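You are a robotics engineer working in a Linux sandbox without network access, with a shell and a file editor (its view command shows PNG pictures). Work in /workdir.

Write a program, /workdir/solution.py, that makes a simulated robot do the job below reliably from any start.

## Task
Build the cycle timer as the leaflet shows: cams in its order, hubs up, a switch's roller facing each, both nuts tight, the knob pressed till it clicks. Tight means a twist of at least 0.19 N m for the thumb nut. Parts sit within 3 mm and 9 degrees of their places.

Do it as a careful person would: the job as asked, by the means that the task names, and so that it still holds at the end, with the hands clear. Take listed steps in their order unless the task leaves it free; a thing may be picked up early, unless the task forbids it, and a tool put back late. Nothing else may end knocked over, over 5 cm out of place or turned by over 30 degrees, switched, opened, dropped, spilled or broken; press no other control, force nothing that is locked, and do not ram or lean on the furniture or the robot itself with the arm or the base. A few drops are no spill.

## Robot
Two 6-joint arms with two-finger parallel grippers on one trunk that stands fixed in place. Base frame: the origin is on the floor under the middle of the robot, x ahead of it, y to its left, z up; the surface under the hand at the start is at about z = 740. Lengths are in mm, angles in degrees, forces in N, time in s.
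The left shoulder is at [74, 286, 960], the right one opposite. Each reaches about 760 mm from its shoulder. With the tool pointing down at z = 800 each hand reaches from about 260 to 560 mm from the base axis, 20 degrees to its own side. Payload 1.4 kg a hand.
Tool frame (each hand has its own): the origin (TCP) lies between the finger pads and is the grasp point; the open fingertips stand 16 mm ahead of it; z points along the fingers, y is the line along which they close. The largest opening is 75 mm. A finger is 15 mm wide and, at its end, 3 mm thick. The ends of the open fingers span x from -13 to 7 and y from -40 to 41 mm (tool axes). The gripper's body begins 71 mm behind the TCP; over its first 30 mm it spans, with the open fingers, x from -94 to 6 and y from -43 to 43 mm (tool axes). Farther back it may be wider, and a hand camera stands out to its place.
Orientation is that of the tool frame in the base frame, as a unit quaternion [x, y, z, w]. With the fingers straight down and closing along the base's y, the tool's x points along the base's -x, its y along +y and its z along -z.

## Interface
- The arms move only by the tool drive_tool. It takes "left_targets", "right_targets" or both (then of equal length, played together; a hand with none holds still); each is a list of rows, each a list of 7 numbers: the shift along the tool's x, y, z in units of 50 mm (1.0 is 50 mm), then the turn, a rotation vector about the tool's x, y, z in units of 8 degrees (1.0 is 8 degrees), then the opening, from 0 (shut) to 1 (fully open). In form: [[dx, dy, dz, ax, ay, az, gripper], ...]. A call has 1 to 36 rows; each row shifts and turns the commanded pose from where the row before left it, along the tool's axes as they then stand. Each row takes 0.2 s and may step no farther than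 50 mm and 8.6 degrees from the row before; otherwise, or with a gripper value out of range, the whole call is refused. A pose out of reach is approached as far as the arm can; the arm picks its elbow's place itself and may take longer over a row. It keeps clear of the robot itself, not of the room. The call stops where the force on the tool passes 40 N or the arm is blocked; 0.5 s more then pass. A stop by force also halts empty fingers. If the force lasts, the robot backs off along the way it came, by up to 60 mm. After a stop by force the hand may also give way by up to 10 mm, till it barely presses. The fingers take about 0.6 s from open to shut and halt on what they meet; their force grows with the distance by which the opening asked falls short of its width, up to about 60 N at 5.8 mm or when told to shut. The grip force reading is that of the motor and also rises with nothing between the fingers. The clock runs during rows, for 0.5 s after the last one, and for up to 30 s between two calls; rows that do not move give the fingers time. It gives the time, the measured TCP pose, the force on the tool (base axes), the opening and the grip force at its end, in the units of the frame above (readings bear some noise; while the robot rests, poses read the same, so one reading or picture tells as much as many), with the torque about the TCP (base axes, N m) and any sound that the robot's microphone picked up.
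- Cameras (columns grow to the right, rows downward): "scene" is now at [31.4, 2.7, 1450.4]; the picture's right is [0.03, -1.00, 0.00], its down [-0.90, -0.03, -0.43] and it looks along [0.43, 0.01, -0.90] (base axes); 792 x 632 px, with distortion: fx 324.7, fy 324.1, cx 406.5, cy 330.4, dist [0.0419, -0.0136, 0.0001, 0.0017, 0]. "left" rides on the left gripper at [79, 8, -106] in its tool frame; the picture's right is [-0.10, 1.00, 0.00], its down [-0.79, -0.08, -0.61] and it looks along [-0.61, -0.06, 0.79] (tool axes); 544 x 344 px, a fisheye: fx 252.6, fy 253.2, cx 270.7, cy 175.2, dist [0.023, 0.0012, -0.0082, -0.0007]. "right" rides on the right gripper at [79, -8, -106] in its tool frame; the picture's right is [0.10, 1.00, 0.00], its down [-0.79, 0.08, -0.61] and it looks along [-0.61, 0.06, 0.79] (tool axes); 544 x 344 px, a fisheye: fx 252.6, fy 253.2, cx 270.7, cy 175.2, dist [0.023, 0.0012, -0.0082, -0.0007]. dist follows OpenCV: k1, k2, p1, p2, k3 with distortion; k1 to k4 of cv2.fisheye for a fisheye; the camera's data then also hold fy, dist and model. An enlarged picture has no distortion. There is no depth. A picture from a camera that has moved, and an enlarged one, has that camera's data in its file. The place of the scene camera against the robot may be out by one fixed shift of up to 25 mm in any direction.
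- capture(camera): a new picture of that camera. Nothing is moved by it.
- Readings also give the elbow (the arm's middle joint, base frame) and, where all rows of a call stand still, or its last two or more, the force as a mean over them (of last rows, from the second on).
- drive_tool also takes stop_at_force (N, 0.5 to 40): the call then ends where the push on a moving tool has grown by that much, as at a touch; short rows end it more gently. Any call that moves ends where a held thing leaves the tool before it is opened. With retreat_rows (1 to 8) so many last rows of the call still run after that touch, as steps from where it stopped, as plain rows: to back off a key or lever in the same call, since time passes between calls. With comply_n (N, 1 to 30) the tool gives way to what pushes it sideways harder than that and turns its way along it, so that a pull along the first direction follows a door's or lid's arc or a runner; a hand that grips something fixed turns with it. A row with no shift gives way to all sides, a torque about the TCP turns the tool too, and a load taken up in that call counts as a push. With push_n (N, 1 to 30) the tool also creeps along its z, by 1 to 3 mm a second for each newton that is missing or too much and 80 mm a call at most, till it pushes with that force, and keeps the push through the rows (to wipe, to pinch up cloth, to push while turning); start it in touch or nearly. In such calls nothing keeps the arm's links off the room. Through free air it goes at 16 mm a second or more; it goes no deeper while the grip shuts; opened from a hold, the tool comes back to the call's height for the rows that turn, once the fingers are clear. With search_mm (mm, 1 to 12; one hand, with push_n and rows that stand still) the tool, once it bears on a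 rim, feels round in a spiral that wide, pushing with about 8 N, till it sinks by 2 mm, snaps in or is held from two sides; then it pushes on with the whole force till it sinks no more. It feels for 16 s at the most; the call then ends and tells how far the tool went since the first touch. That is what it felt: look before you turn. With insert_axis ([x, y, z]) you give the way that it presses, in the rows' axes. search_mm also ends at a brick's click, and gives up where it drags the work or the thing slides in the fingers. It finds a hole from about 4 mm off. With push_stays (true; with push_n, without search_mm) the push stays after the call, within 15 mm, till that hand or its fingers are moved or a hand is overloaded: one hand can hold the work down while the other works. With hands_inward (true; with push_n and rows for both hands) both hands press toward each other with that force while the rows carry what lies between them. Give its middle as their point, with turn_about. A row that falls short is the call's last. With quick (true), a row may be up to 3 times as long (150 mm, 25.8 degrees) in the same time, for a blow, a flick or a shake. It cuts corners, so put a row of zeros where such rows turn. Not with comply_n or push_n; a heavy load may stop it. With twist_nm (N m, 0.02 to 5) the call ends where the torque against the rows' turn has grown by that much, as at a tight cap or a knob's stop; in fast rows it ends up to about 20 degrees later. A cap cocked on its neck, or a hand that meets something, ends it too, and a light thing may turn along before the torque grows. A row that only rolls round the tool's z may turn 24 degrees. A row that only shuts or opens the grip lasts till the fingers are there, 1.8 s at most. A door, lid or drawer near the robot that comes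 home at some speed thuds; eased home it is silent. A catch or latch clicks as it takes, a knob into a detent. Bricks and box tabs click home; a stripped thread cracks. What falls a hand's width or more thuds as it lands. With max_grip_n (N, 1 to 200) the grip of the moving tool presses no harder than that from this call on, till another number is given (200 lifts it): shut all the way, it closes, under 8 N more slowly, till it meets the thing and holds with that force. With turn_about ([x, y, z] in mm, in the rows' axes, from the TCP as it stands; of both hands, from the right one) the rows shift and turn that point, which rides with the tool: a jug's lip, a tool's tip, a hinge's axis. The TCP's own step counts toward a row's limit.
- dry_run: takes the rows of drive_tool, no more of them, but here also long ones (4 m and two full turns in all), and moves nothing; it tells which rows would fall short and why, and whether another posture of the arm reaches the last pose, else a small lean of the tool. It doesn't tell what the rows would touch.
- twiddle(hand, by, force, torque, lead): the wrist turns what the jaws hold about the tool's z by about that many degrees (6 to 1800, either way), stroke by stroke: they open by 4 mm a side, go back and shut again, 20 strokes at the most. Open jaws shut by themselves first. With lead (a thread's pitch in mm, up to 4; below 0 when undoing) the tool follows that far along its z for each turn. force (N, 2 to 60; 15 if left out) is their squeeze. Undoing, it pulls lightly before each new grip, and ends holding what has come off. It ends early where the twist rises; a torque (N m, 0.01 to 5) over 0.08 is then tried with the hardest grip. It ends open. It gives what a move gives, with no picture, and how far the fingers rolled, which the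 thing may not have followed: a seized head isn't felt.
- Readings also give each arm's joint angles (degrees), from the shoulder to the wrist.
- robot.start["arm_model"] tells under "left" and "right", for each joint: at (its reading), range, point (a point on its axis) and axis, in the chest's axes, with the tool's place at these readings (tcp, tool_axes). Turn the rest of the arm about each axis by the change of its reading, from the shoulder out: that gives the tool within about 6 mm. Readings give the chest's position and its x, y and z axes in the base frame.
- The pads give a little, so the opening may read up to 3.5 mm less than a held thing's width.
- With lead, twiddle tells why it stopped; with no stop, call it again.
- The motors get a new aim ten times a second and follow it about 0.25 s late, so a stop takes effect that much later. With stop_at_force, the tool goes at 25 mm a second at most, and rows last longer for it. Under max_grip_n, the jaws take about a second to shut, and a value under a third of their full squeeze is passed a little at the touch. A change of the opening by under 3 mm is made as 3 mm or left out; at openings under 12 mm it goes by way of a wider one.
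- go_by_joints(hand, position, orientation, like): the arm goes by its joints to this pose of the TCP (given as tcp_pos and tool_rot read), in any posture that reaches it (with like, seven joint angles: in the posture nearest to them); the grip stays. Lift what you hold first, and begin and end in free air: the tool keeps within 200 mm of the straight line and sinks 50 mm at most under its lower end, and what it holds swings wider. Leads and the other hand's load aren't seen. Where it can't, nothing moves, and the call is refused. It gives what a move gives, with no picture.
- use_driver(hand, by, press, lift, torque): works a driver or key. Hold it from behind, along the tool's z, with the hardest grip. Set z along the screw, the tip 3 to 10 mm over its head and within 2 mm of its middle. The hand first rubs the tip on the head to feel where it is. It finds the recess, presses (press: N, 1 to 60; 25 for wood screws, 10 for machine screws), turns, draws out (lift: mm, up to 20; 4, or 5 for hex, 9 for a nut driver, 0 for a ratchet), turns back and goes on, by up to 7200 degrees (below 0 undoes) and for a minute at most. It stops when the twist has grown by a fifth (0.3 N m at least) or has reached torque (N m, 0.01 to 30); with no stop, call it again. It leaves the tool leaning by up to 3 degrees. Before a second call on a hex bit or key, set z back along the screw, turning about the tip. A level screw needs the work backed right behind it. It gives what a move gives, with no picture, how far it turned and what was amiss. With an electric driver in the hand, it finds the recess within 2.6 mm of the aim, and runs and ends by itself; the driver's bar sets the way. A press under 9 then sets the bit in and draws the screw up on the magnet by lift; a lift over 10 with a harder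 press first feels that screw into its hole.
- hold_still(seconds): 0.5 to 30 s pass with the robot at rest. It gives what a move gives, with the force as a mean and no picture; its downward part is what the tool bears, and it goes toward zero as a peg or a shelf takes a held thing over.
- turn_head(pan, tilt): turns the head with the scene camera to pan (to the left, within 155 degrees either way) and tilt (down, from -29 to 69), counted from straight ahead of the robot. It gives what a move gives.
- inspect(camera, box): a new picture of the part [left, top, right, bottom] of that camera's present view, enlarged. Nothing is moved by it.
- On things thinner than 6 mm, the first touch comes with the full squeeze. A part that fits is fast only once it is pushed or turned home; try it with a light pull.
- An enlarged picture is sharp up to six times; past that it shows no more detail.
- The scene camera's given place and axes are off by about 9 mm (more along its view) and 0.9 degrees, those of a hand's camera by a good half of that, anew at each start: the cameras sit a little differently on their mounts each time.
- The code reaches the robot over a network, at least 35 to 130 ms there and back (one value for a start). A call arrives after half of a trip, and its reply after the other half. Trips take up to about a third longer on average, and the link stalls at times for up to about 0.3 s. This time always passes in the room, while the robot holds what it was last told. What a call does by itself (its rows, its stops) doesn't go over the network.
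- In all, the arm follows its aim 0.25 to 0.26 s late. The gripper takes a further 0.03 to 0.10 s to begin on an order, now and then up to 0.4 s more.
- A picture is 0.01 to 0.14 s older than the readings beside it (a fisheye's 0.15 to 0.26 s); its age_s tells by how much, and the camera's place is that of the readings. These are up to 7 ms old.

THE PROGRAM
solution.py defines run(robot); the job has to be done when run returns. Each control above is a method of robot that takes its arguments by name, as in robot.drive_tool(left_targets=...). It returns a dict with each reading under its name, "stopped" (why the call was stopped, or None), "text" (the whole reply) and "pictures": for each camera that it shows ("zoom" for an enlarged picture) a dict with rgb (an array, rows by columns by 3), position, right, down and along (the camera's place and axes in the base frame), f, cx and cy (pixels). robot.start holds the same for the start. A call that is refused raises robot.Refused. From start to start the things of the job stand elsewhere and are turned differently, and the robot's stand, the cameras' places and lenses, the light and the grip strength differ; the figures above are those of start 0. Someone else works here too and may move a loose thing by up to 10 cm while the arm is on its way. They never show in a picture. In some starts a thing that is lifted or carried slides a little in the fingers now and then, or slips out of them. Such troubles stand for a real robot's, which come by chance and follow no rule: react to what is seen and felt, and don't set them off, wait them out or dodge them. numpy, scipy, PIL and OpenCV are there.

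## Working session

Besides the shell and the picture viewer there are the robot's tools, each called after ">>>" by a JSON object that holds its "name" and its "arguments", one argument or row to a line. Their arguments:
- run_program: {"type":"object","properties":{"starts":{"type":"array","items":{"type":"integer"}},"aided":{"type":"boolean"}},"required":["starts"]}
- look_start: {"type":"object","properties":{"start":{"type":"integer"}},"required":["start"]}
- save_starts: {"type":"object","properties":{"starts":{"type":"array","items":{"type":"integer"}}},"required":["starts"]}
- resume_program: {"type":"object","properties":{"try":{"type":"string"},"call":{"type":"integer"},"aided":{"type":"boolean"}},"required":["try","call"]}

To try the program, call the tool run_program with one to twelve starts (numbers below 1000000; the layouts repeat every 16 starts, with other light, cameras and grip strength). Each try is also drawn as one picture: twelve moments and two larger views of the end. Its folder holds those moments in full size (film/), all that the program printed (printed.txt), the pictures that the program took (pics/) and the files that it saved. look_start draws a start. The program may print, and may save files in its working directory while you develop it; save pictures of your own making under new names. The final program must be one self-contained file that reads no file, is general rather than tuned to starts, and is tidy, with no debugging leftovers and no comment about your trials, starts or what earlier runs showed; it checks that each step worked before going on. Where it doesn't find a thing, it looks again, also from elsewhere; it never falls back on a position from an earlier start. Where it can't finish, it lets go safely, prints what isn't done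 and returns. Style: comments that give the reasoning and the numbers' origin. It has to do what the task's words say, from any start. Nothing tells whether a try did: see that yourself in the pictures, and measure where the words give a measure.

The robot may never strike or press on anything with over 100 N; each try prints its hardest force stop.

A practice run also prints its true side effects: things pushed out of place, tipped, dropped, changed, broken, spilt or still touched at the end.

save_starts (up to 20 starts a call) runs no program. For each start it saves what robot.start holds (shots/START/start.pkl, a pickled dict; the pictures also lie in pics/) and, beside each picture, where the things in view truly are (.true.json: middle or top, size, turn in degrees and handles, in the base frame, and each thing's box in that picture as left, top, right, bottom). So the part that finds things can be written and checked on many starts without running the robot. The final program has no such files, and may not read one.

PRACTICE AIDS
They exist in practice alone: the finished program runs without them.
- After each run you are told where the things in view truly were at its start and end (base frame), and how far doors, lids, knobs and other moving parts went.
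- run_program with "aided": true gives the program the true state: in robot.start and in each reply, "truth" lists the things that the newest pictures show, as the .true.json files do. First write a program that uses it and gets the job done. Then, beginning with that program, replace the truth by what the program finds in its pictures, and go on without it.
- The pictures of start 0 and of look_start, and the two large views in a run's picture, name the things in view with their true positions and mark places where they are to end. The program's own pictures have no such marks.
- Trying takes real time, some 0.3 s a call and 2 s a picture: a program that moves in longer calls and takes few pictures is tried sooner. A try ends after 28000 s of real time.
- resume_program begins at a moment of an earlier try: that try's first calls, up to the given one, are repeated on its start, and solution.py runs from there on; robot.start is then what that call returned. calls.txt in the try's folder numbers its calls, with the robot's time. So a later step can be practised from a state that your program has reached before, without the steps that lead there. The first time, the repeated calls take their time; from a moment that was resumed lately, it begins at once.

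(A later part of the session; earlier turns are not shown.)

```bash
cd /workdir && for s in 0 9 12; do echo == $s; grep -n -E "press|TEXT|seat knob|seat dial|load dial|CONTACT (dial|knob)|WIGGLED (dial|knob)" runs/020_start$s/dbg.txt | cut -c1-260; done | head -90
```

```text
== 0
147:  99  164.7 fit load dial score 0.82 n 224 [-0.05 -0.59 -0.42 -0.43 -0.    0.09]
150: 102  171.1 fit load dial score 0.91 n 225 [-0.01  0.01 -0.27 -0.13 -0.12  5.9 ]
154: 105  175.3 fit load dial score 0.93 n 224 [ 0.02 -0.12  0.25 -0.34  0.15 -6.93]
159: 107  178.1 fit load dial score 0.92 n 224 [-0.03  0.03 -0.11  0.11 -0.09 -2.51]
164: 109  179.9 fit load dial score 0.92 n 225 [ 0.04 -0.08  0.11 -0.22  0.17  4.79]
167: 109  179.9 CONTACT dial [ 0.51 -0.44 11.04 -0.28 -1.15  2.15] depth 10.1 cam [ -9.72 -57.67]
171: 113  184.4 fit seat dial score 0.90 n 191 [ 0.09  0.07  0.83 -0.27  0.11  0.19] [0.9  0.9  0.9  0.9  0.9  0.46 0.25 0.23 0.23 0.18]
204: 133  211.9 CONTACT knob [-0.06 -0.    4.67  0.84 -0.03 -0.19] depth 8.4 cam [-83.29   5.62]
207: 136  215.1 fit seat knob score 0.69 n 279 [-0.35  0.13  2.34 -0.34 -0.39  0.03] [0.67 0.68 0.68 0.69 0.68 0.3  0.28 0.24 0.22]
211: 139  219.7 fit seat knob score 0.66 n 277 [-0.28  0.25  2.31 -0.73  0.01 -0.1 ] [0.65 0.65 0.65 0.66 0.36 0.36 0.25 0.25 0.22]
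214: 143  227.8 press 6 [-4.9, 4.3, 5.4] [-0.03, -0.03, -0.02] [-0.22  0.05 -2.79  0.37 -0.1   0.04] [ 0.12  2.38  1.71  1.5   0.09 -0.08] {'stopped': None, 'time': 227.8, 'head pan, tilt': [2.0, 64.6]}
215: 144  229.0 press 10 [2.0, -1.5, 12.2] [0.06, 0.08, -0.03] [ 0.77  0.22 -3.29  0.37  0.04  0.14] [-0.04  3.98  2.06  2.86  0.24 -0.09] {'stopped': None, 'time': 229.0, 'head pan, tilt': [2.0, 64.6]}
216: 145  230.2 press 14 [0.9, 0.1, 15.3] [0.01, 0.08, 0.0] [ 0.75  0.32 -4.89  0.37  0.02  0.03] [-0.03  5.37  2.56  4.19  0.26 -0.18] {'stopped': None, 'time': 230.2, 'head pan, tilt': [2.0, 64.6]}
217: 146  231.3 TEXT drive_tool heard: snap
218: 146  231.3 press 18 [-1.9, 0.7, 16.8] [0.03, 0.0, 0.03] [ 1.13  2.58 -7.03  1.07 -0.18  0.07] [-0.    6.34  3.76  4.5   0.28 -0.1 ] {'stopped': None, 'time': 231.3, 'head pan, tilt': [2.0, 64.6], 'heard': 'snap'}
219: 147  232.5 press 22 [-0.3, -0.1, 19.9] [-0.01, 0.06, 0.01] [ 1.05  3.93 -8.65  1.44 -0.3  -0.01] [ 0.06  7.52  4.65  5.24  0.29 -0.11] {'stopped': None, 'time': 232.5, 'head pan, tilt': [2.0, 64.6]}
220: 148  233.7 press 26 [0.4, 0.2, 24.9] [-0.02, 0.03, 0.03] [  1.95   5.06 -10.24   1.91  -0.49   0.15] [ 0.01  8.54  5.85  5.71  0.23 -0.01] {'stopped': None, 'time': 233.7, 'head pan, tilt': [2.0, 64.6]}
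221: 149  235.0 press 30 [0.9, -1.7, 27.4] [0.03, 0.02, -0.03] [  1.07   7.12 -15.83   2.37  -0.64  -0.18] [ 0.19  9.61  6.04  7.17  0.29 -0.15] {'stopped': None, 'time': 235.0, 'head pan, tilt': [2.0, 64.6]}
222: 150  236.2 press 34 [-1.2, 1.6, 30.3] [-0.02, -0.03, 0.02] [  2.46   6.97 -16.51   2.49  -0.59   0.03] [-0.01 10.94  6.84  8.13  0.36 -0.09] {'stopped': None, 'time': 236.2, 'head pan, tilt': [2.0, 64.6]}
225: 154  240.3 fit seat knob score 0.79 n 228 [ 0.07  0.09  1.18 -0.71  0.17  0.01] [0.78 0.78 0.79 0.33 0.32 0.3  0.23 0.22 0.2 ]
== 9
130:  89  145.6 fit load dial score 0.87 n 219 [ 0.32 -0.06  0.13 -0.82 -0.49 -0.6 ]
133:  92  149.3 fit load dial score 0.89 n 217 [-0.11 -0.01 -0.27 -0.05 -0.05 -0.07]
137:  95  153.3 fit load dial score 0.87 n 219 [-0.04  0.04  0.01 -0.05  0.09  0.54]
142:  97  156.1 fit load dial score 0.85 n 219 [ 0.04 -0.03  0.03 -0.03 -0.03 -0.04]
147:  99  158.8 fit load dial score 0.84 n 217 [-0.02  0.01 -0.06 -0.    0.01 -2.21]
152: 101  161.6 fit load dial score 0.85 n 217 [-0.02  0.03  0.    0.11  0.04  0.14]
157: 103  163.3 fit load dial score 0.81 n 216 [-0.01 -0.02 -0.05  0.09  0.14  3.15]
160: 103  163.3 CONTACT dial [ 0.03  0.69 10.32 -0.31  0.17  3.23] depth 10.8 cam [82.89 -3.33]
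164: 107  167.6 fit seat dial score 0.79 n 182 [ 0.35  0.47  0.2  -0.37  0.72  0.06] [0.79 0.79 0.79 0.16 0.21 0.2  0.15 0.1  0.1  0.09]
207: 141  213.8 CONTACT knob [-1.36 -0.45  5.76 -0.84  0.74  0.21] depth 7.3 cam [-84.08   7.24]
210: 144  216.7 fit seat knob score 0.69 n 279 [-0.19  0.07  2.96 -0.74 -0.35 -0.06] [0.68 0.68 0.69 0.69 0.69 0.29 0.29 0.23 0.2 ]
214: 147  220.7 fit seat knob score 0.75 n 281 [ 0.08 -0.22  3.17 -0.06  0.02 -0.11] [0.74 0.74 0.75 0.75 0.74 0.32 0.33 0.26 0.25]
217: 151  228.5 press 6 [1.4, 0.1, 7.4] [0.01, 0.04, -0.02] [0.34 0.2  0.14 0.04 0.15 0.04] [ 0.05  2.29  1.18 -0.52 -0.08  0.04] {'stopped': None, 'time': 228.5, 'head pan, tilt': [16.7, 62.5]}
218: 152  229.7 press 10 [0.8, 0.0, 10.0] [0.0, 0.02, -0.02] [ 0.12  0.31 -0.39 -0.08  0.16  0.03] [ 0.01  3.16  1.96 -1.04 -0.08 -0.02] {'stopped': None, 'time': 229.7, 'head pan, tilt': [16.7, 62.5]}
219: 153  230.8 press 14 [-0.2, 1.3, 13.9] [-0.01, 0.06, -0.02] [ 0.16  0.32 -1.1  -0.07  0.27  0.05] [ 0.07  4.12  2.55 -1.36 -0.23  0.01] {'stopped': None, 'time': 230.8, 'head pan, tilt': [16.7, 62.5]}
220: 154  231.9 TEXT drive_tool heard: snap
221: 154  231.9 press 18 [-0.3, -0.6, 18.4] [0.01, -0.07, 0.0] [-0.06 -0.55 -2.11 -0.19  0.17  0.03] [ 0.01  5.2   2.9  -1.6  -0.12 -0.06] {'stopped': None, 'time': 231.9, 'head pan, tilt': [16.7, 62.5], 'heard': 'snap'}
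222: 155  233.1 press 22 [-1.2, 0.6, 22.5] [-0.06, -0.06, 0.02] [ 0.1  -0.83 -2.32 -0.32  0.07  0.02] [-0.03  6.16  3.6  -2.06 -0.02 -0.1 ] {'stopped': None, 'time': 233.1, 'head pan, tilt': [16.7, 62.5]}
223: 156  234.2 press 26 [-3.3, 0.5, 26.0] [-0.03, -0.04, -0.03] [-0.16 -1.68 -3.56 -0.54  0.2   0.03] [ 0.    7.05  4.18 -2.47 -0.13 -0.1 ] {'stopped': None, 'time': 234.2, 'head pan, tilt': [16.7, 62.5]}
224: 157  235.3 press 30 [-2.0, 2.1, 27.8] [-0.04, -0.05, 0.02] [-1.02 -4.51 -7.68 -1.33  0.39  0.04] [-0.02  7.61  4.57 -2.91 -0.13 -0.13] {'stopped': None, 'time': 235.3, 'head pan, tilt': [16.7, 62.5]}
225: 158  236.5 press 34 [-1.2, 0.9, 32.7] [-0.07, -0.09, -0.02] [-0.52 -4.88 -7.9  -1.44  0.41 -0.08] [ 0.06  8.55  5.31 -3.39 -0.14 -0.19] {'stopped': None, 'time': 236.5, 'head pan, tilt': [16.7, 62.5]}
228: 162  240.3 fit seat knob score 0.81 n 280 [ 0.29 -0.18  1.84  0.3   0.17 -0.06] [0.81 0.81 0.81 0.81 0.31 0.31 0.27 0.26 0.22]
== 12
145:  95  155.1 fit load dial score 0.84 n 233 [ 1.65 -0.59 -0.59 -0.51  0.9   0.81]
148:  98  158.8 fit load dial score 0.90 n 234 [-0.22  0.09 -0.47  0.13  0.2  -2.6 ]
152: 101  163.0 fit load dial score 0.89 n 232 [-0.03  0.02 -0.09  0.11  0.05  1.28]
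157: 103  165.7 fit load dial score 0.84 n 232 [-0.02  0.01  0.01  0.01  0.02  1.21]
162: 105  167.5 fit load dial score 0.83 n 234 [ 0.41 -0.16  0.58 -0.42 -0.27 -2.59]
165: 105  167.5 CONTACT dial [ 0.88 -0.87 14.27 -0.72  0.08 -1.35] depth 6.8 cam [ 74.32 -23.7 ]
169: 109  172.3 fit seat dial score 0.84 n 177 [ 0.02  0.    0.57 -0.08  0.45  0.37] [0.84 0.84 0.84 0.82 0.25 0.25 0.24 0.23 0.17 0.11]
222: 137  209.0 CONTACT knob [1.13 1.01 8.18 0.12 0.37 0.01] depth 4.9 cam [-82.8    4.49]
225: 140  211.9 fit seat knob score 0.73 n 280 [-0.24  0.01  2.41 -0.31 -0.08  0.02] [0.72 0.72 0.72 0.72 0.73 0.26 0.22 0.17 0.19]
229: 143  216.5 fit seat knob score 0.74 n 233 [ 0.24  0.07  1.91 -0.62  0.1  -0.02] [0.73 0.72 0.74 0.68 0.3  0.27 0.26 0.21 0.22]
232: 147  224.6 press 6 [3.7, -1.5, 9.6] [0.0, 0.09, 0.03] [-0.32 -0.69 -0.25 -0.11  0.09  0.09] [ 0.05  2.47  1.41 -0.02 -0.19 -0.  ] {'stopped': None, 'time': 224.6, 'head pan, tilt': [13.8, 59.8]}
233: 148  225.7 press 10 [0.7, -0.4, 12.2] [0.0, 0.04, -0.03] [-1.01 -0.2  -1.13 -0.22  0.2  -0.03] [ 0.11  4.13  1.3   0.58 -0.19 -0.07] {'stopped': None, 'time': 225.7, 'head pan, tilt': [13.8, 59.8]}
234: 149  226.8 TEXT drive_tool heard: snap
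235: 149  226.8 press 14 [-0.9, 1.5, 14.9] [-0.03, 0.02, 0.03] [-0.52  0.16 -2.7   0.01  0.32  0.07] [-0.01  5.25  1.98  0.57 -0.11 -0.08] {'stopped': None, 'time': 226.8, 'head pan, tilt': [13.8, 59.8], 'heard': 'snap'}
236: 150  228.0 press 18 [-1.1, 1.3, 16.7] [0.02, 0.05, 0.02] [-0.53  0.42 -3.3   0.24  0.31  0.07] [-0.02  6.26  3.11  0.22 -0.16 -0.11] {'stopped': None, 'time': 228.0, 'head pan, tilt': [13.8, 59.8]}
237: 151  229.2 press 22 [-1.3, 1.1, 21.1] [0.0, 0.08, 0.02] [-0.03  0.59 -4.28  0.35  0.31  0.06] [-0.08  7.47  3.78  0.24 -0.22 -0.19] {'stopped': None, 'time': 229.2, 'head pan, tilt': [13.8, 59.8]}
238: 152  230.3 press 26 [-2.0, 1.0, 24.6] [-0.01, 0.07, 0.0] [-0.61  2.49 -5.64  0.93  0.17 -0.04] [ 0.04  8.37  4.93 -0.38 -0.32 -0.19] {'stopped': None, 'time': 230.3, 'head pan, tilt': [13.8, 59.8]}
239: 153  231.4 press 30 [-0.4, 1.3, 27.8] [-0.01, 0.06, -0.04] [ -0.15   3.98 -10.89   1.28   0.17   0.09] [-0.01  9.62  4.55  0.42 -0.35 -0.12] {'stopped': None, 'time': 231.4, 'head pan, tilt': [13.8, 59.8]}
240: 154  232.6 press 34 [-2.1, 1.9, 31.6] [-0.05, -0.01, -0.02] [ -0.64   4.27 -11.67   1.51   0.27   0.08] [-0.01 10.63  5.62  0.14 -0.28 -0.13] {'stopped': None, 'time': 232.6, 'head pan, tilt': [13.8, 59.8]}
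243: 158  236.7 fit seat knob score 0.74 n 228 [ 0.23  0.09  0.94 -0.6   0.04 -0.01] [0.73 0.74 0.74 0.29 0.3  0.23 0.22 0.2  0.19]
```

```bash
cd /workdir && ls runs/020_start0 runs/020_start0/film | head -60; cat dev/x3.py; cat dev/dbg.py; tail -5 runs/020_start0/dbg.txt | cut -c1-600
```

```text
runs/020_start0:
calls.txt
ck12.pkl
ck13.pkl
ck14.pkl
ck15.pkl
ck16.pkl
dbg.txt
film
film.png
joints.npy
ov
pics
printed.txt
solution.py
views.pkl

runs/020_start0/film:
00_0s.png
01_30s.png
02_71s.png
03_106s.png
04_153s.png
05_215s.png
06_335s.png
07_461s.png
08_614s.png
09_723s.png
10_849s.png
11_974s.png
def tell(b, arm):
    for t in b.link.call('capture', camera=arm.side).get('truth') or []:
        if any(k in t['name'] for k in ('nut', 'frame', 'knob', 'dial')): dbg('   truth', [v for k, v in t.items() if k not in ('box', 'size')])
def build(self):
    global TIGHT
    self.prepare(); self.steps = self.steps[12:]; self.steps = [self.steps[i] for i in (0, 3, 4, 1, 2)]
    for k in range(5):
        dbg_checkpoint(self); TIGHT = .7 if k == 4 else .36
        if k == 4:
            wring = self.wring; self.wring = lambda *a: wring(*a) or True
        self.do_step(*self.steps[0]); self.steps.pop(0); tell(self, self.arms['left'])
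Builder.build = build
# ---- development helpers
import os, pickle, time, traceback
np.set_printoptions(precision=2, suppress=True, linewidth=200)
DBG = SimpleNamespace(n=0, k=0, time=0., t0=time.time(), log=None, views=[], joints=[], resume=None, stop=None, looks=True)
def dbg(*a):
    if DBG.log is None: DBG.log = open('dbg.txt', 'w'); os.makedirs('ov', exist_ok=True)
    line = '%4d %6.1f ' % (DBG.n, DBG.time) + ' '.join('%.2f' % x if isinstance(x, float) else str(x) for x in a)
    DBG.log.write(line + '\n'); DBG.log.flush()
def dbg_call(control, arguments, reply):
    DBG.k += bool(reply.get('pictures')); DBG.n += 1; DBG.time = reply.get('time', DBG.time)
    if reply.get('stopped'): dbg('STOPPED', control, reply['stopped'], '|', reply['text'][:300].replace('\n', ' '))
    for l in reply.get('text', '').split('\n'):
        if any(w in l for w in ('sound', 'short', 'heard', 'click', 'thud', 'crack')): dbg('TEXT', control, l[:300])
def dbg_fit(name, view, shape, fit, screens=(), *more):
    dbg('fit', name, 'score %.2f n %d' % (fit.score, fit.count), *more)
    im = view.rgb.copy()
    P = visible_edges(shape, fit.T, view, screens)[0]
    if len(P):
        for u, v in view.pixels(apply(fit.T, P)): cv2.circle(im, (int(u * 16), int(v * 16)), 10, (255, 0, 255), -1, cv2.LINE_AA, 4)
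    cv2.imwrite('ov/%04d_%s.jpg' % (DBG.n, name.replace(' ', '_')), im[:, :, ::-1])
    DBG.views.append(dict(n=DBG.n, k=DBG.k, name=name, T=fit.T, score=fit.score, camera=view.camera, q=view.q, width=view.width, lens={k: v for k, v in view.lens.items() if k != 'rgb'}))
def dbg_joints(arm):
    DBG.joints.append(np.r_[DBG.n, SIDE[arm.side], arm.q, arm.aim - arm.q, arm.read('force'), arm.read('ft_torque')])
def dbg_look(b, arm):
    if DBG.looks:
        view = arm.look(apply(arm.tool, level(arc(55, count=8), 10)))
        cv2.imwrite('ov/%04d_look.jpg' % DBG.n, view.rgb[:, :, ::-1])
def dbg_checkpoint(b, label=''):
    w = b.world; things = [w.leaflet] + w.things
    dbg('==== STEP', 17 - len(b.steps), b.steps[0][0], label, 'real %.0f cpu %.0f' % (time.time() - DBG.t0, time.process_time()))
    st = dict(n=DBG.n, w={k: v for k, v in vars(w).items() if k not in ('things', 'leaflet', 'frame')},
              things=[{k: v for k, v in vars(t).items() if k != 'kind'} for t in things],
              arms={s: {k: (things.index(v) if k == 'load' and v else v) for k, v in vars(a).items() if k not in ('link', 'world')} for s, a in b.arms.items()},
              cams=[n for n, _ in b.steps if n.endswith(' cam')], left=len(b.steps), readings={k: v for k, v in b.link.readings.items() if k not in ('pictures', 'truth')})
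    pickle.dump(st, open('ck%02d%s.pkl' % (17 - len(b.steps), label), 'wb'))
    if DBG.stop is not None and 17 - len(b.steps) >= DBG.stop and not label: raise Trouble('dev stop')
def dbg_start(robot):
    if not DBG.resume: return robot.start
    st = pickle.load(open(DBG.resume, 'rb'))
    return {**st['readings'], 'pictures': {s: st['arms'][s]['lens'] for s in SIDE}}
def dbg_restore(b):
    if not DBG.resume: return None
    st = pickle.load(open(DBG.resume, 'rb')); w = b.world; things = [w.leaflet] + w.things; DBG.n = st['n']
    vars(w).update(st['w'])
    for t, d in zip(things, st['things']): vars(t).update(d)
    for s, d in st['arms'].items():
        vars(b.arms[s]).update(d)
        if d['load']: b.arms[s].load = things[d['load']]
    b.steps = seats_in_order(['blue cam'] * (5 - len(st['cams'])) + st['cams'])[-st['left']:]
    return True
def dbg_end(b):
    dbg('END', 'steps left', len(b.steps or []), 'real %.0f cpu %.0f' % (time.time() - DBG.t0, time.process_time()), traceback.format_exc()[-1500:] if 'NoneType: None' not in traceback.format_exc() else '')
    w = b.world; dbg('state', w.x[:11], w.x[11:22], w.x[22:29])
    np.save('joints.npy', np.array(DBG.joints))
    pickle.dump(DBG.views + [DBG.k], open('views.pkl', 'wb'))
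    print('steps left', len(b.steps or []), 'sim %.0f real %.0f cpu %.0f' % (DBG.time, time.time() - DBG.t0, time.process_time()))
 545  974.2    truth ['timer frame', [448.0, 14.0, 799.0], 131.0, 0, [740.0, 858.0]]
 545  974.2    truth ['cycle dial', [460.0, -1.0, 841.0], 122.0, 0, [837.0, 845.0]]
 545  974.2    truth ['thumb nut', [492.0, -38.0, 845.0], 43.0, 0, [837.0, 854.0]]
 545  974.2 END steps left 0 real 2503 cpu 54 
 545  974.2 state [ 1.02  0.56 -0.42  2.46  1.44 -4.44  0.25 -0.48 -0.91  1.13 -0.52] [ 1.54  0.36  0.07 -0.7  -2.43 -2.54 -0.35  0.38  3.23  2.75  1.02] [  8.57  10.42   5.27   0.03  -0.7    0.19 738.5 ]
```

```bash
cd /workdir && cat src/p3_parts.py
```

```text
# ---------------------------------------------------------------------------- the kit
# All sizes were measured in close pictures. A part's origin is on its underside, and its
# x axis points at the flat of its D hole (a switch's: away from its roller), so every
# part ends up turned like the frame. The frame's origin is on top of its base, and its x
# axis runs from the shaft to the pins.

SHAFT_X, SHAFT_TOP = -20.2, 88.6
PINS_X, PINS_Y, PINS_TOP = 27., 11., 63.
POSTS_X, POSTS_TOP, STUDS_TOP = 68., 64.5, 78.2
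BASE_HEIGHT, LAYER = 30., 11.
CAM_LOBES = {'blue': ((0, 60), (180, 240)), 'green': ((60, 150), (240, 300)),
             'yellow': ((150, 180), (300, 360)), 'red': ((0, 150), (180, 330)),
             'white': ((30, 60), (120, 150), (210, 300))}
LEAFLET_WIDTH, LEAFLET_HEIGHT, LEAFLET_SLOPE = 428., 307., 60.


def frame_shape():
    shape = Shape(0., 2.)
    shape.block(rect(-82, 82, -42, 42), -BASE_HEIGHT, 0, foot=0)
    for side in (-1, 1):
        shape.rod(5.5, 0, POSTS_TOP, (side * POSTS_X, 0))
        shape.rod(3., POSTS_TOP, STUDS_TOP, (side * POSTS_X, 0), top=.5, foot=0)
        shape.rod(1.95, 0, PINS_TOP - 3, (PINS_X, side * PINS_Y), top=0, foot=0)
        for end in (-1, 1):
            shape.circle(4.2, .3, (73. * end, 33. * side), .5)
    axis = (SHAFT_X, 0)
    section = arc(5., 60, 300, 10, axis)
    shape.limb(5., 0, 84, axis, 60, 300)
    for corner in section[[0, -1]]:
        shape.edge([[*corner, 0], [*corner, 84]], weight=.7)
    shape.lump(np.vstack([level(section, 0), level(section, 84),
                          level(arc(2.7, count=8, at=axis), SHAFT_TOP)]))
    shape.circle(2.7, SHAFT_TOP, axis, .5)
    shape.rod(4.45, 0, 7.3, (6., 33.))      # the pawl's post and arm
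    shape.block(np.array([[-18, 27.5], [1, 30.25], [1, 34.45], [-18, 31.7]]), 1, 5.5, foot=0)
    return shape


def d_hole(z, shape=None):
    shape = shape or Shape(z)
    rim = level(arc(5.52, 60, 300, 9), z)
    shape.edge(rim, gap=.8)
    shape.edge(rim[[-1, 0]], gap=.5)
    return shape


def cam_outline(lobes):
    """For each lobe its own outline, with ramps of 5 degrees, and the valley after it."""
    pieces = []
    for (start, end), (after, _) in zip(lobes, lobes[1:] + ((lobes[0][0] + 360, 0),)):
        pieces.append(np.vstack([arc(18.65, start, start, 1),
                                 arc(22.15, start + 5, end - 5, (end - start) // 5),
                                 arc(18.65, end, end, 1)]))
        pieces.append(arc(18.65, end, after, (after - end) // 5 + 1)[1:-1])
    return pieces


def cam_shape(lobes):
    shape, pieces = Shape(8.), cam_outline(lobes)
    shape.edge(level(np.vstack(pieces), 8), True)
    shape.edge(level(np.vstack(pieces), 0), True, .6)
    for lobe, (start, end), (after, _) in zip(pieces[::2], lobes, lobes[1:] + lobes[:1]):
        shape.prism(lobe, 0, 8)
        shape.limb(22.15, 0, 8, start=start + 5, end=end - 5)
        shape.limb(18.65, 0, 8, start=end, end=end + (after - end) % 360)
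        for corner in lobe[[1, -2]]:
            shape.edge([[*corner, 0], [*corner, 8]], weight=.7)
    shape.prism(arc(18.65, count=24), 0, 8)
    shape.rod(10., 8, LAYER)
    return d_hole(LAYER, shape)


def ratchet_shape():
    shape = Shape(8., .9)
    teeth = np.vstack([arc(radius, a + lag, a + lag, 1)
                       for a in range(0, 360, 10) for radius, lag in ((25., 0), (23.4, 6.7))])
    shape.edge(level(teeth, 8), True)
    shape.edge(level(teeth, 0), True, .6)
    shape.prism(arc(24., count=24), 0, 8)
    return d_hole(8, shape)


def dial_shape():
    shape = Shape(8.)
    shape.rod(26., 0, 8)
    return d_hole(8, shape)


def pinned_shape(height):
    """The spacer, and the body of a switch: 18 by 36, but their edges are rounded off."""
    shape = Shape(height)
    shape.block(rect(-8.9, 8.9, -17.9, 17.9), 0, height)
    for side in (-1, 1):
        shape.circle(2.55, height, (0, side * PINS_Y), gap=.8)
    return shape


def switch_shape():
    shape = pinned_shape(LAYER)
    for y in (-11, 0, 11):
        terminal = rect(9, 18, y - 3.1, y + 3.1)
        shape.edge(level(terminal, 6.1))
        shape.prism(terminal, 5.3, 6.1)
    shape.rod(2.65, 1.8, 8.2, (-21., -6.), foot=.7)
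    lever = np.array([[-9.5, 15], [-19, -4]])
    shape.edge(level(lever, 8.5), weight=.3)
    shape.prism(np.vstack([lever - (.4, 0), lever + (.4, 0)]), 2.5, 8.5)
    return shape


def plate_shape():
    shape = Shape(3., 2.)
    shape.block(rect(-78, 78, -17, 17), 0, 3)
    for x, radius in ((-POSTS_X, 3.55), (POSTS_X, 3.55), (SHAFT_X, 5.7)):
        shape.circle(radius, 3, (x, 0), gap=.8)
    return shape


def nut_shape():
    shape = Shape(17., .8)
    shape.rod(12.32, 7, 17, foot=.8)
    shape.rod(6.9, 0, 7, top=0)
    shape.circle(3.24, 17, gap=.5)
    return shape


def knob_shape():
    shape = Shape(20.4, .8)
    shape.rod(12.66, 0, 18.4, top=.6, foot=1)
    shape.circle(10.86, 20.4, weight=.4)
    shape.lump(np.vstack([level(arc(12.66, count=24), 18.4), level(arc(10.86, count=24), 20.4)]))
    return shape


def leaflet_shape():
    """The board's rim, the panels' grid and the large drawing from above. The board lies
    in the x, y plane as one reads it, with the origin at the middle of its foot."""
    shape = Shape(0., 6.)
    shape.edge(level(rect(-LEAFLET_WIDTH / 2, LEAFLET_WIDTH / 2, 0, LEAFLET_HEIGHT), 0), True)
    shape.edge(level(rect(54, 192, 11, 81), 0), True, 2.)
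    shape.edge(level(rect(58, 188, 31, 60), 0), True)
    for y in (96.5, 186, 275):
        shape.edge([[-205, y, 0], [205, y, 0]], weight=.4)
    return shape


@lru_cache(maxsize=None)
def fingers_shape(width):
    """The fingers in tool axes: wedges whose backs run up at about 45 degrees. The edges
    are those that the hand's own camera sees against the table."""
    shape = Shape(0., 1.5)
    for side in (1, -1):
        def placed(corners):
            return (np.array(corners, float) + (0, width / 2, 0)) * (1, side, 1)
        front = [[7, 2.85, 15.8], [6.8, 7.75, -11.1], [7, 19.7, -40], [7, 25, -66]]
        back = [[-5.7, 0, 16], [-26.3, .4, -10], [-48.8, 2.4, -33], [-94, 3, -56]]
        shape.edge(placed(front[:3]))
        shape.edge(placed([[7, 2.4, 16], [7, .5, 16]]), weight=2., gap=.4)
        shape.edge(placed([[6, 0, 16]] + back[:3]))
        for i in range(3):
            inner = [[7, 0, front[i][2]], [7, 0, front[i + 1][2]]]
            shape.lump(placed(front[i:i + 2] + back[i:i + 2] + inner))
    return shape


class Kind:
    """What is known of a kind of part before it is seen."""

    def __init__(self, name, shape, outline, height, face, colour, *, count=1, rest=0.,
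                 repeats=360, key=None, disc=False, rough=None, waist=3.):
        self.name, self.shape, self.outline, self.height = name, shape, outline, height
        self.face = face            # points on its top that show its colour
        self.colour = colour        # logs of red/green, blue/green and brightness, less the table's
        self.count = count
        self.rest = rest            # the height of its origin over the table
        self.repeats = repeats      # the turn after which it fits again; 0 if round
        self.key = key              # its hole for the shaft
        self.disc = disc            # whether only the hole tells how it is turned
        self.rough = rough or (shape, repeats)      # a plainer shape for the first search
        self.waist = waist          # the height at which the pads hold it
        self.radius = norm(outline, axis=1).max()
        self.least_score = .4       # of a close fit
        self.scale = 1. if self.radius < 50 else .4     # pixels to the mm in a search


def make_kinds():
    def ring(radius, z):
        return level(arc(radius, count=24), z)

    def discs(*rods):
        shape = Shape(8.)
        for rod in rods:
            shape.rod(*rod)
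        return shape, 0
    strip = np.array([[x, y] for x in (-5, 5) for y in range(-15, 16, 3)])
    tints = {'blue': (-.6, .7, -.5), 'green': (-.8, -.45, -.55), 'yellow': (.08, -1., -.25),
             'red': (1., 0, -.65), 'white': (-.05, .13, .2)}
    any_cam = discs((18.65, 0, 8), (10., 8, LAYER))
    any_cam[0].circle(22., 8)
    shaft_hole = Shape(3.)
    shaft_hole.circle(5.7, 3, (SHAFT_X, 0), gap=.8)
    kinds = [Kind(name + ' cam', cam_shape(lobes), np.vstack(cam_outline(lobes)), LAYER, ring(15, 8),
                  tints[name], key=d_hole(LAYER), rough=any_cam) for name, lobes in CAM_LOBES.items()]
    kinds += [
        Kind('frame', frame_shape(), rect(-82, 82, -42, 42), SHAFT_TOP,
             level(strip * (12, 2), 0), (-.08, .14, -.15), rest=BASE_HEIGHT),
        Kind('ratchet wheel', ratchet_shape(), arc(25.), 8., ring(15, 8), (-.08, .17, -.4),
             key=d_hole(8), disc=True, rough=discs((24.2, 0, 8))),
        Kind('dial', dial_shape(), arc(26.), 8., ring(10, 8), (-.03, .02, .15),
             key=d_hole(8), disc=True, rough=discs((26., 0, 8))),
        Kind('spacer', pinned_shape(8.), rect(-9, 9, -18, 18), 8., level(strip, 8),
             (.43, -.42, -.55), repeats=180),
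        Kind('switch', switch_shape(), rect(-24, 18, -18, 18), LAYER, level(strip, LAYER),
             (-.06, .16, -1.2), count=5, rough=(pinned_shape(LAYER), 180)),
        Kind('top plate', plate_shape(), rect(-78, 78, -17, 17), 3.,
             level(strip[:, ::-1] * (4, 2), 3), (.07, -.44, -.3), key=shaft_hole,
             rest=12.),     # it lies on two sticks
        Kind('thumb nut', nut_shape(), arc(12.3), 17., ring(8, 17), (.12, -.66, -.4),
             count=2, repeats=0, waist=12.),
        Kind('knob', knob_shape(), arc(12.7), 20.4, ring(7, 20.4), (-.06, .14, -1.3),
             repeats=0, waist=10.)]
    return {kind.name: kind for kind in kinds}


KINDS = make_kinds()


# ---------------------------------------------------------------------------- recognising

def colour_misfit(kind, T, view):
    """How far the colour at T is from the kind's; up to 1 is usual. Each point is compared
    with the table just beside it, which takes out the light's cast and any shadow's edge."""
    bearing = kind.face[:, :2] / norm(kind.face[:, :2], axis=1)[:, None]
    beside = level(bearing * ((bearing @ kind.outline.T).max(1)[:, None] + 10), -kind.rest)
    uv = view.pixels(apply(T, np.stack([kind.face, beside])))
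    own, table = sample(view.rgb, uv)[:, view.inside(uv, 0).all(0)] + 8.
    if len(own) < 5:
        return np.inf
    c = np.log(own / table)
    seen = np.median([c[:, 0] - c[:, 1], c[:, 2] - c[:, 1], c.mean(1)], axis=1)
    tint = .14 + .3 * norm(kind.colour[:2])
    return norm((seen - kind.colour) / (tint, tint, .45 + .3 * abs(kind.colour[2])))


def turns(kind, repeats, within=180., pixels=3.):
    """Yaws to try, spaced so that the rim moves by so many pixels of the search."""
    step = deg(pixels / kind.scale / kind.radius)
    count = int(min(within, repeats / 2) / step)
    return np.arange(-count, count + 1) * step


def round_search_scale(kind):
    """Coarse enough to blur a disc's teeth into a circle."""
    return .55 if kind.disc else kind.scale


def recognise_disc(kind, T, view, radius, turn, screens, leeway):
    """The rim gives a disc's place and the hole its turn. From afar the ratchet's rim is a
    plain circle; close up its teeth, which repeat every 10 degrees, fix it better."""
    plain = kind.rough[0]
    rims = [fit_shape(plain, place, view, screens, leeway, 3.)
            for _, place in best_places(plain, T, view, radius, [0.], round_search_scale(kind), 2)]
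    rims += [fit_shape(kind.shape, place, view, screens, leeway, 1.5)
             for _, place in best_places(kind.shape, T, view, radius, np.arange(-4, 5, 2.), 1.5, 1)]
    rim = max(rims, key=lambda fit: fit.score)
    keys = [fit_shape(kind.key, start, view, screens, (.4, .4, .2, .2, .2, 8), .7) for _, start
            in best_places(kind.key, rim.T, view, 1., np.arange(-turn, turn + 1, 4.), 4.)]
    place = max(keys, key=lambda fit: fit.score).T
    place[:3, 3] = rim.T[:3, 3]
    fit = max((fit_shape(kind.shape, place @ pose(rz(lag)), view, screens, leeway, .8)
               for lag in (0, -3.3, 3.3)), key=lambda fit: fit.score)
    fit.score = max(fit.score, rim.score)
    return fit


def recognise(kind, T, view, radius, turn=180., screens=(), leeway=(5, 5, 8, 2, 2, 6)):
    """The best fit of the kind within radius and turn of T."""
    if kind.disc:
        return recognise_disc(kind, T, view, radius, turn, screens, leeway)
    places = best_places(kind.shape, T, view, radius, turns(kind, kind.repeats, turn), 1.5 * kind.scale)
    fits = [fit_shape(kind.shape, start, view, screens, leeway, 2.5 / kind.scale)
            for match, start in places if match >= min(.6 * places[0][0], places[0][0])]

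    def merit(fit):     # the plate and two cams look the same after half a turn, but for the hole
        if not kind.key or len(fits) == 1:
            return fit.score
        return fit.score + .5 * fit_shape(kind.key, fit.T, view, screens, [.3] * 6, .5).score
    return max(fits, key=merit)


def spot_parts(view, patch, half, kinds, screens=(), ignore=lambda T: False):
    """All that looks like one of the kinds on a square of the table about patch (a pose in
    the camera's axes), as (merit, kind, fit)."""
    found, peaks = [], {}
    for kind in kinds:
        shape, repeats = kind.rough
        if shape not in peaks:
            peaks[shape] = best_places(shape, patch @ shift(z=kind.rest), view, half,
                                       turns(kind, repeats, pixels=4.5), round_search_scale(kind),
                                       16 if kind.radius < 50 else 3, 25.)
        likely = [T for match, T in peaks[shape]
                  if match > .15 and not ignore(T) and colour_misfit(kind, T, view) < 1.5]
        for T in likely[:kind.count + 2]:
            fit = recognise(kind, T, view, 5 / kind.scale, 180., screens, (5, 5, 8, 1, 1, 6))
            misfit = colour_misfit(kind, fit.T, view)
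            whole = len(kind.shape.seen_from(inv(fit.T)[:3, 3])[0])
            # A fit that has to leave the table by a twentieth of its distance is the wrong size.
            lifted = abs((inv(patch) @ fit.T)[2, 3] - kind.rest) / norm(fit.T[:3, 3])
            if fit.score > .35 and misfit < 1.3 and fit.count > .6 * whole and lifted < .05:
                found.append((fit.score - .15 * misfit, kind, fit))
    return found


def leaflet_pose(x, y, yaw, table):
    """The board with its foot at x, y, leaning back toward yaw."""
    return pose(rz(yaw - 90) @ rx(LEAFLET_SLOPE), (x, y, table + 1))


def spot_leaflet(view, camera, table):
    """The leaflet's fit in a wide picture. It is the largest patch of print on white; about
    there it is tried at all places and turns, by where it bears ink and where it is blank."""
    grey = view.rgb.min(2).astype(np.float32)
    size = 2 * int(view.f / 44) + 1
    paper = np.minimum(*(cv2.morphologyEx(grey, cv2.MORPH_CLOSE, np.ones(box))
                         for box in ((size, 1), (1, size))))     # long gaps in a wall are no ink
    ink = (1 - grey / (paper + 1)) * (paper / np.percentile(paper, 98)) ** 2
    busiest = (-50, 200, 0)     # title and icons draw the print's middle up and to the left
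    back, middle = inv(camera), apply(leaflet_pose(0, 0, 0, table), busiest)
    grid = level(np.mgrid[300:1200:10, -700:800:10].reshape(2, -1).T, middle[2])
    density = cv2.GaussianBlur(np.clip(ink - .15, 0, .2), (0, 0), view.f / 8)
    centre = grid[np.argmax(sample(density, view.pixels(apply(back, grid))[None]))]
    corners = np.array([[-205.5 + 82.3 * (i % 5), 275 - 89.5 * (i // 5)] for i in range(10)])
    title = np.array([[x, 290] for x in range(-190, -20, 18)])
    rim = np.array([[x, y] for x in (-218, 218) for y in range(30, 300, 45)])
    inked = np.vstack([title, corners + (3, -9), corners[1:7] + (71, -9), corners + (32, -40),
                       [[-50, 30], [-50, 60]]])
    blank = np.vstack([title + (205, 3), rim, corners + (41, -88), [[-108, 50], [25, 50]]])
    marks = level(np.vstack([inked, blank]), 0)

    def best(yaw, centre, offsets, ink):
        at = leaflet_pose(0, 0, yaw, table)
        at[:3, 3] = centre - at[:3, :3] @ busiest
        seen = sample(ink, view.pixels(apply(back, apply(at, marks) + offsets[:, None])))
        scores = seen[:, :len(inked)].mean(1) - seen[:, len(inked):].mean(1)
        offset = offsets[np.argmax(scores)]
        return scores.max(), yaw, centre + offset, shift(*offset) @ at
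    soft, sharp = (np.sqrt(cv2.GaussianBlur(ink, (0, 0), view.f / k) + .02) for k in (130, 260))
    flat = level(np.mgrid[-150:151:6, -150:151:6].reshape(2, -1).T, 0)
    coarse = sorted((best(yaw, centre, flat, soft) for yaw in range(-70, 71, 3)), key=lambda b: -b[0])
    # The camera's own height is uncertain, so the second round also tries up and down.
    around = np.mgrid[-40:41:4, -16:17:4, -32:33:4].reshape(3, -1).T
    fine = [max((best(yaw + turn, centre, around, sharp) for turn in (-1.5, 0, 1.5)), key=lambda b: b[0])
            for _, yaw, centre, _ in coarse[:4]]
    fits = [fit_shape(leaflet_shape(), back @ b[3], view, (), (15, 15, 15, 2, 3, 3), 8.) for b in fine]
    return max(fits, key=lambda fit: fit.score)


def behind_leaflet(point, leaflet):
    """Whether the leaflet hides this point from a camera at the origin."""
    back = inv(leaflet)
    eye, point = back[:3, 3], apply(back, point)
    x, y, _ = eye + (point - eye) * eye[2] / (eye[2] - point[2])
    return abs(x) < LEAFLET_WIDTH / 2 and 0 < y < LEAFLET_HEIGHT and point[2] < 0


def read_cam_order(view, T):
    """Steps 3 to 7 each show their cam in the top right corner of the panel. Gives the
    cams' names from the bottom up, or None if the colours leave a doubt."""
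    spot = level(np.vstack([arc(2.5, count=8), arc(5., count=16)]) * (1, .6), 0)
    tints = []
    for step in range(3, 8):
        row, column = divmod(step - 1, 5)
        icon = T @ shift(-135.5 + 82.3 * column, 266 - 89.7 * row)
        own, paper = view.colours(apply(icon, spot)), view.colours(apply(icon, spot + (-55, -16, 0)))
        if min(len(own), len(paper)) < len(spot):
            return None
        c = np.log((np.median(own, 0) + 8) / (np.percentile(paper, 80, axis=0) + 8))
        tints.append([c[0] - c[1], c[2] - c[1]])
    printed = {'blue': (-.55, .7), 'green': (-.75, -.55), 'yellow': (.25, -1.1), 'red': (1.1, 0.),
               'white': (0., -.05)}
    orders = sorted((norm(np.array(tints) - [printed[name] for name in order]), order)
                    for order in permutations(printed))
    if orders[0][0] > .8 * orders[1][0]:
        return None
    return [name + ' cam' for name in orders[0][1]]
```

```bash
cd /workdir && cat dev/m.py; ls runs/020_start0/ov | grep -i dial; ls runs/020_start9/ov | grep -i dial; python3 dev/m.py 020_start0 cols=3 w=544 dial; grep -n "truth" runs/020_start0/dbg.txt | grep -E "dial|frame" | head; grep -n "dial" runs/020_start0/dbg.txt | head -8 | cut -c1-200
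```

```text
"""m.py RUN [w=400] [cols=3] pattern...  -> pics/a.png"""
import sys,glob,os
from util import montage,cv2
a=sys.argv[2:]; o=dict(x.split('=') for x in a if '=' in x); fs=[]
for p in a:
    if '=' not in p: fs+=sorted(glob.glob('/workdir/runs/%s/%s'%(sys.argv[1],p if '/' in p else 'ov/'+(p.zfill(4)+'*' if p.isdigit() else '*'+p+'*'))))
import numpy as np
def sq(i):
    n=max(i.shape[:2]); z=np.zeros((n,n,3),np.uint8); z[:i.shape[0],:i.shape[1]]=i; return z
ims=[cv2.imread(f)[:,:,::-1] for f in fs]
if len({i.shape for i in ims})>1: ims=[sq(i) for i in ims]
montage(ims,'a',min(len(ims),int(o.get('cols',3))),int(o.get('w',400)),[os.path.basename(f)[:-4] for f in fs]); print(len(fs))
0012_spot_dial.jpg
0087_measure_dial.jpg
0090_spot_dial.jpg
0093_measure_dial.jpg
0099_load_dial.jpg
0102_load_dial.jpg
0105_load_dial.jpg
0107_load_dial.jpg
0109_load_dial.jpg
0113_seat_dial.jpg
0012_spot_dial.jpg
0083_measure_dial.jpg
0089_load_dial.jpg
0092_load_dial.jpg
0095_load_dial.jpg
0097_load_dial.jpg
0099_load_dial.jpg
0101_load_dial.jpg
0103_load_dial.jpg
0107_seat_dial.jpg
10
128:  84  142.6    truth ['timer frame', [448.0, 14.0, 799.0], 131.0, 0, [740.0, 858.0]]
129:  84  142.6    truth ['cycle dial', [195.0, 238.0, 744.0], -60.0, 0, [740.0, 748.0]]
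172: 114  184.4    truth ['timer frame', [448.0, 14.0, 799.0], 131.0, 0, [740.0, 858.0]]
173: 114  184.4    truth ['cycle dial', [460.0, -1.0, 841.0], 129.0, 0, [837.0, 845.0]]
226: 155  240.3    truth ['timer frame', [448.0, 14.0, 799.0], 131.0, 0, [740.0, 858.0]]
227: 155  240.3    truth ['cycle dial', [460.0, -1.0, 841.0], 129.0, 0, [837.0, 845.0]]
540: 395  687.7    truth ['timer frame', [448.0, 14.0, 799.0], 131.0, 0, [740.0, 858.0]]
541: 395  687.7    truth ['cycle dial', [460.0, -1.0, 841.0], 129.0, 0, [837.0, 845.0]]
674: 545  974.2    truth ['timer frame', [448.0, 14.0, 799.0], 131.0, 0, [740.0, 858.0]]
675: 545  974.2    truth ['cycle dial', [460.0, -1.0, 841.0], 122.0, 0, [837.0, 845.0]]
37:  12    7.6 fit spot dial score 0.57 n 268 0.51 [200.47 250.55 740.57] -61.03
38:  12    7.6 learn dial scene score 0.57 surprise 0.4 [-0.    0.    0.23  0.85  0.52 -0.  ]
129:  84  142.6    truth ['cycle dial', [195.0, 238.0, 744.0], -60.0, 0, [740.0, 748.0]]
131:  84  142.6 ==== STEP 13 dial  real 274 cpu 27
132:  84  142.6 plan dial left cost 11.3 75 (-10, 0) [186.23 242.36] None
134:  87  147.3 fit measure dial score 0.17 n 251 misfit 0.50 spread [3.14 3.73 1.83 0.49 0.47 7.2 ]
135:  87  147.3 fit measure dial score 0.14 n 235 misfit 0.57 spread [3.14 3.73 1.83 0.49 0.47 7.2 ]
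137:  90  151.2 fit spot dial score 0.89 n 263 0.87 [243.75 211.78 745.47] -60.20
```

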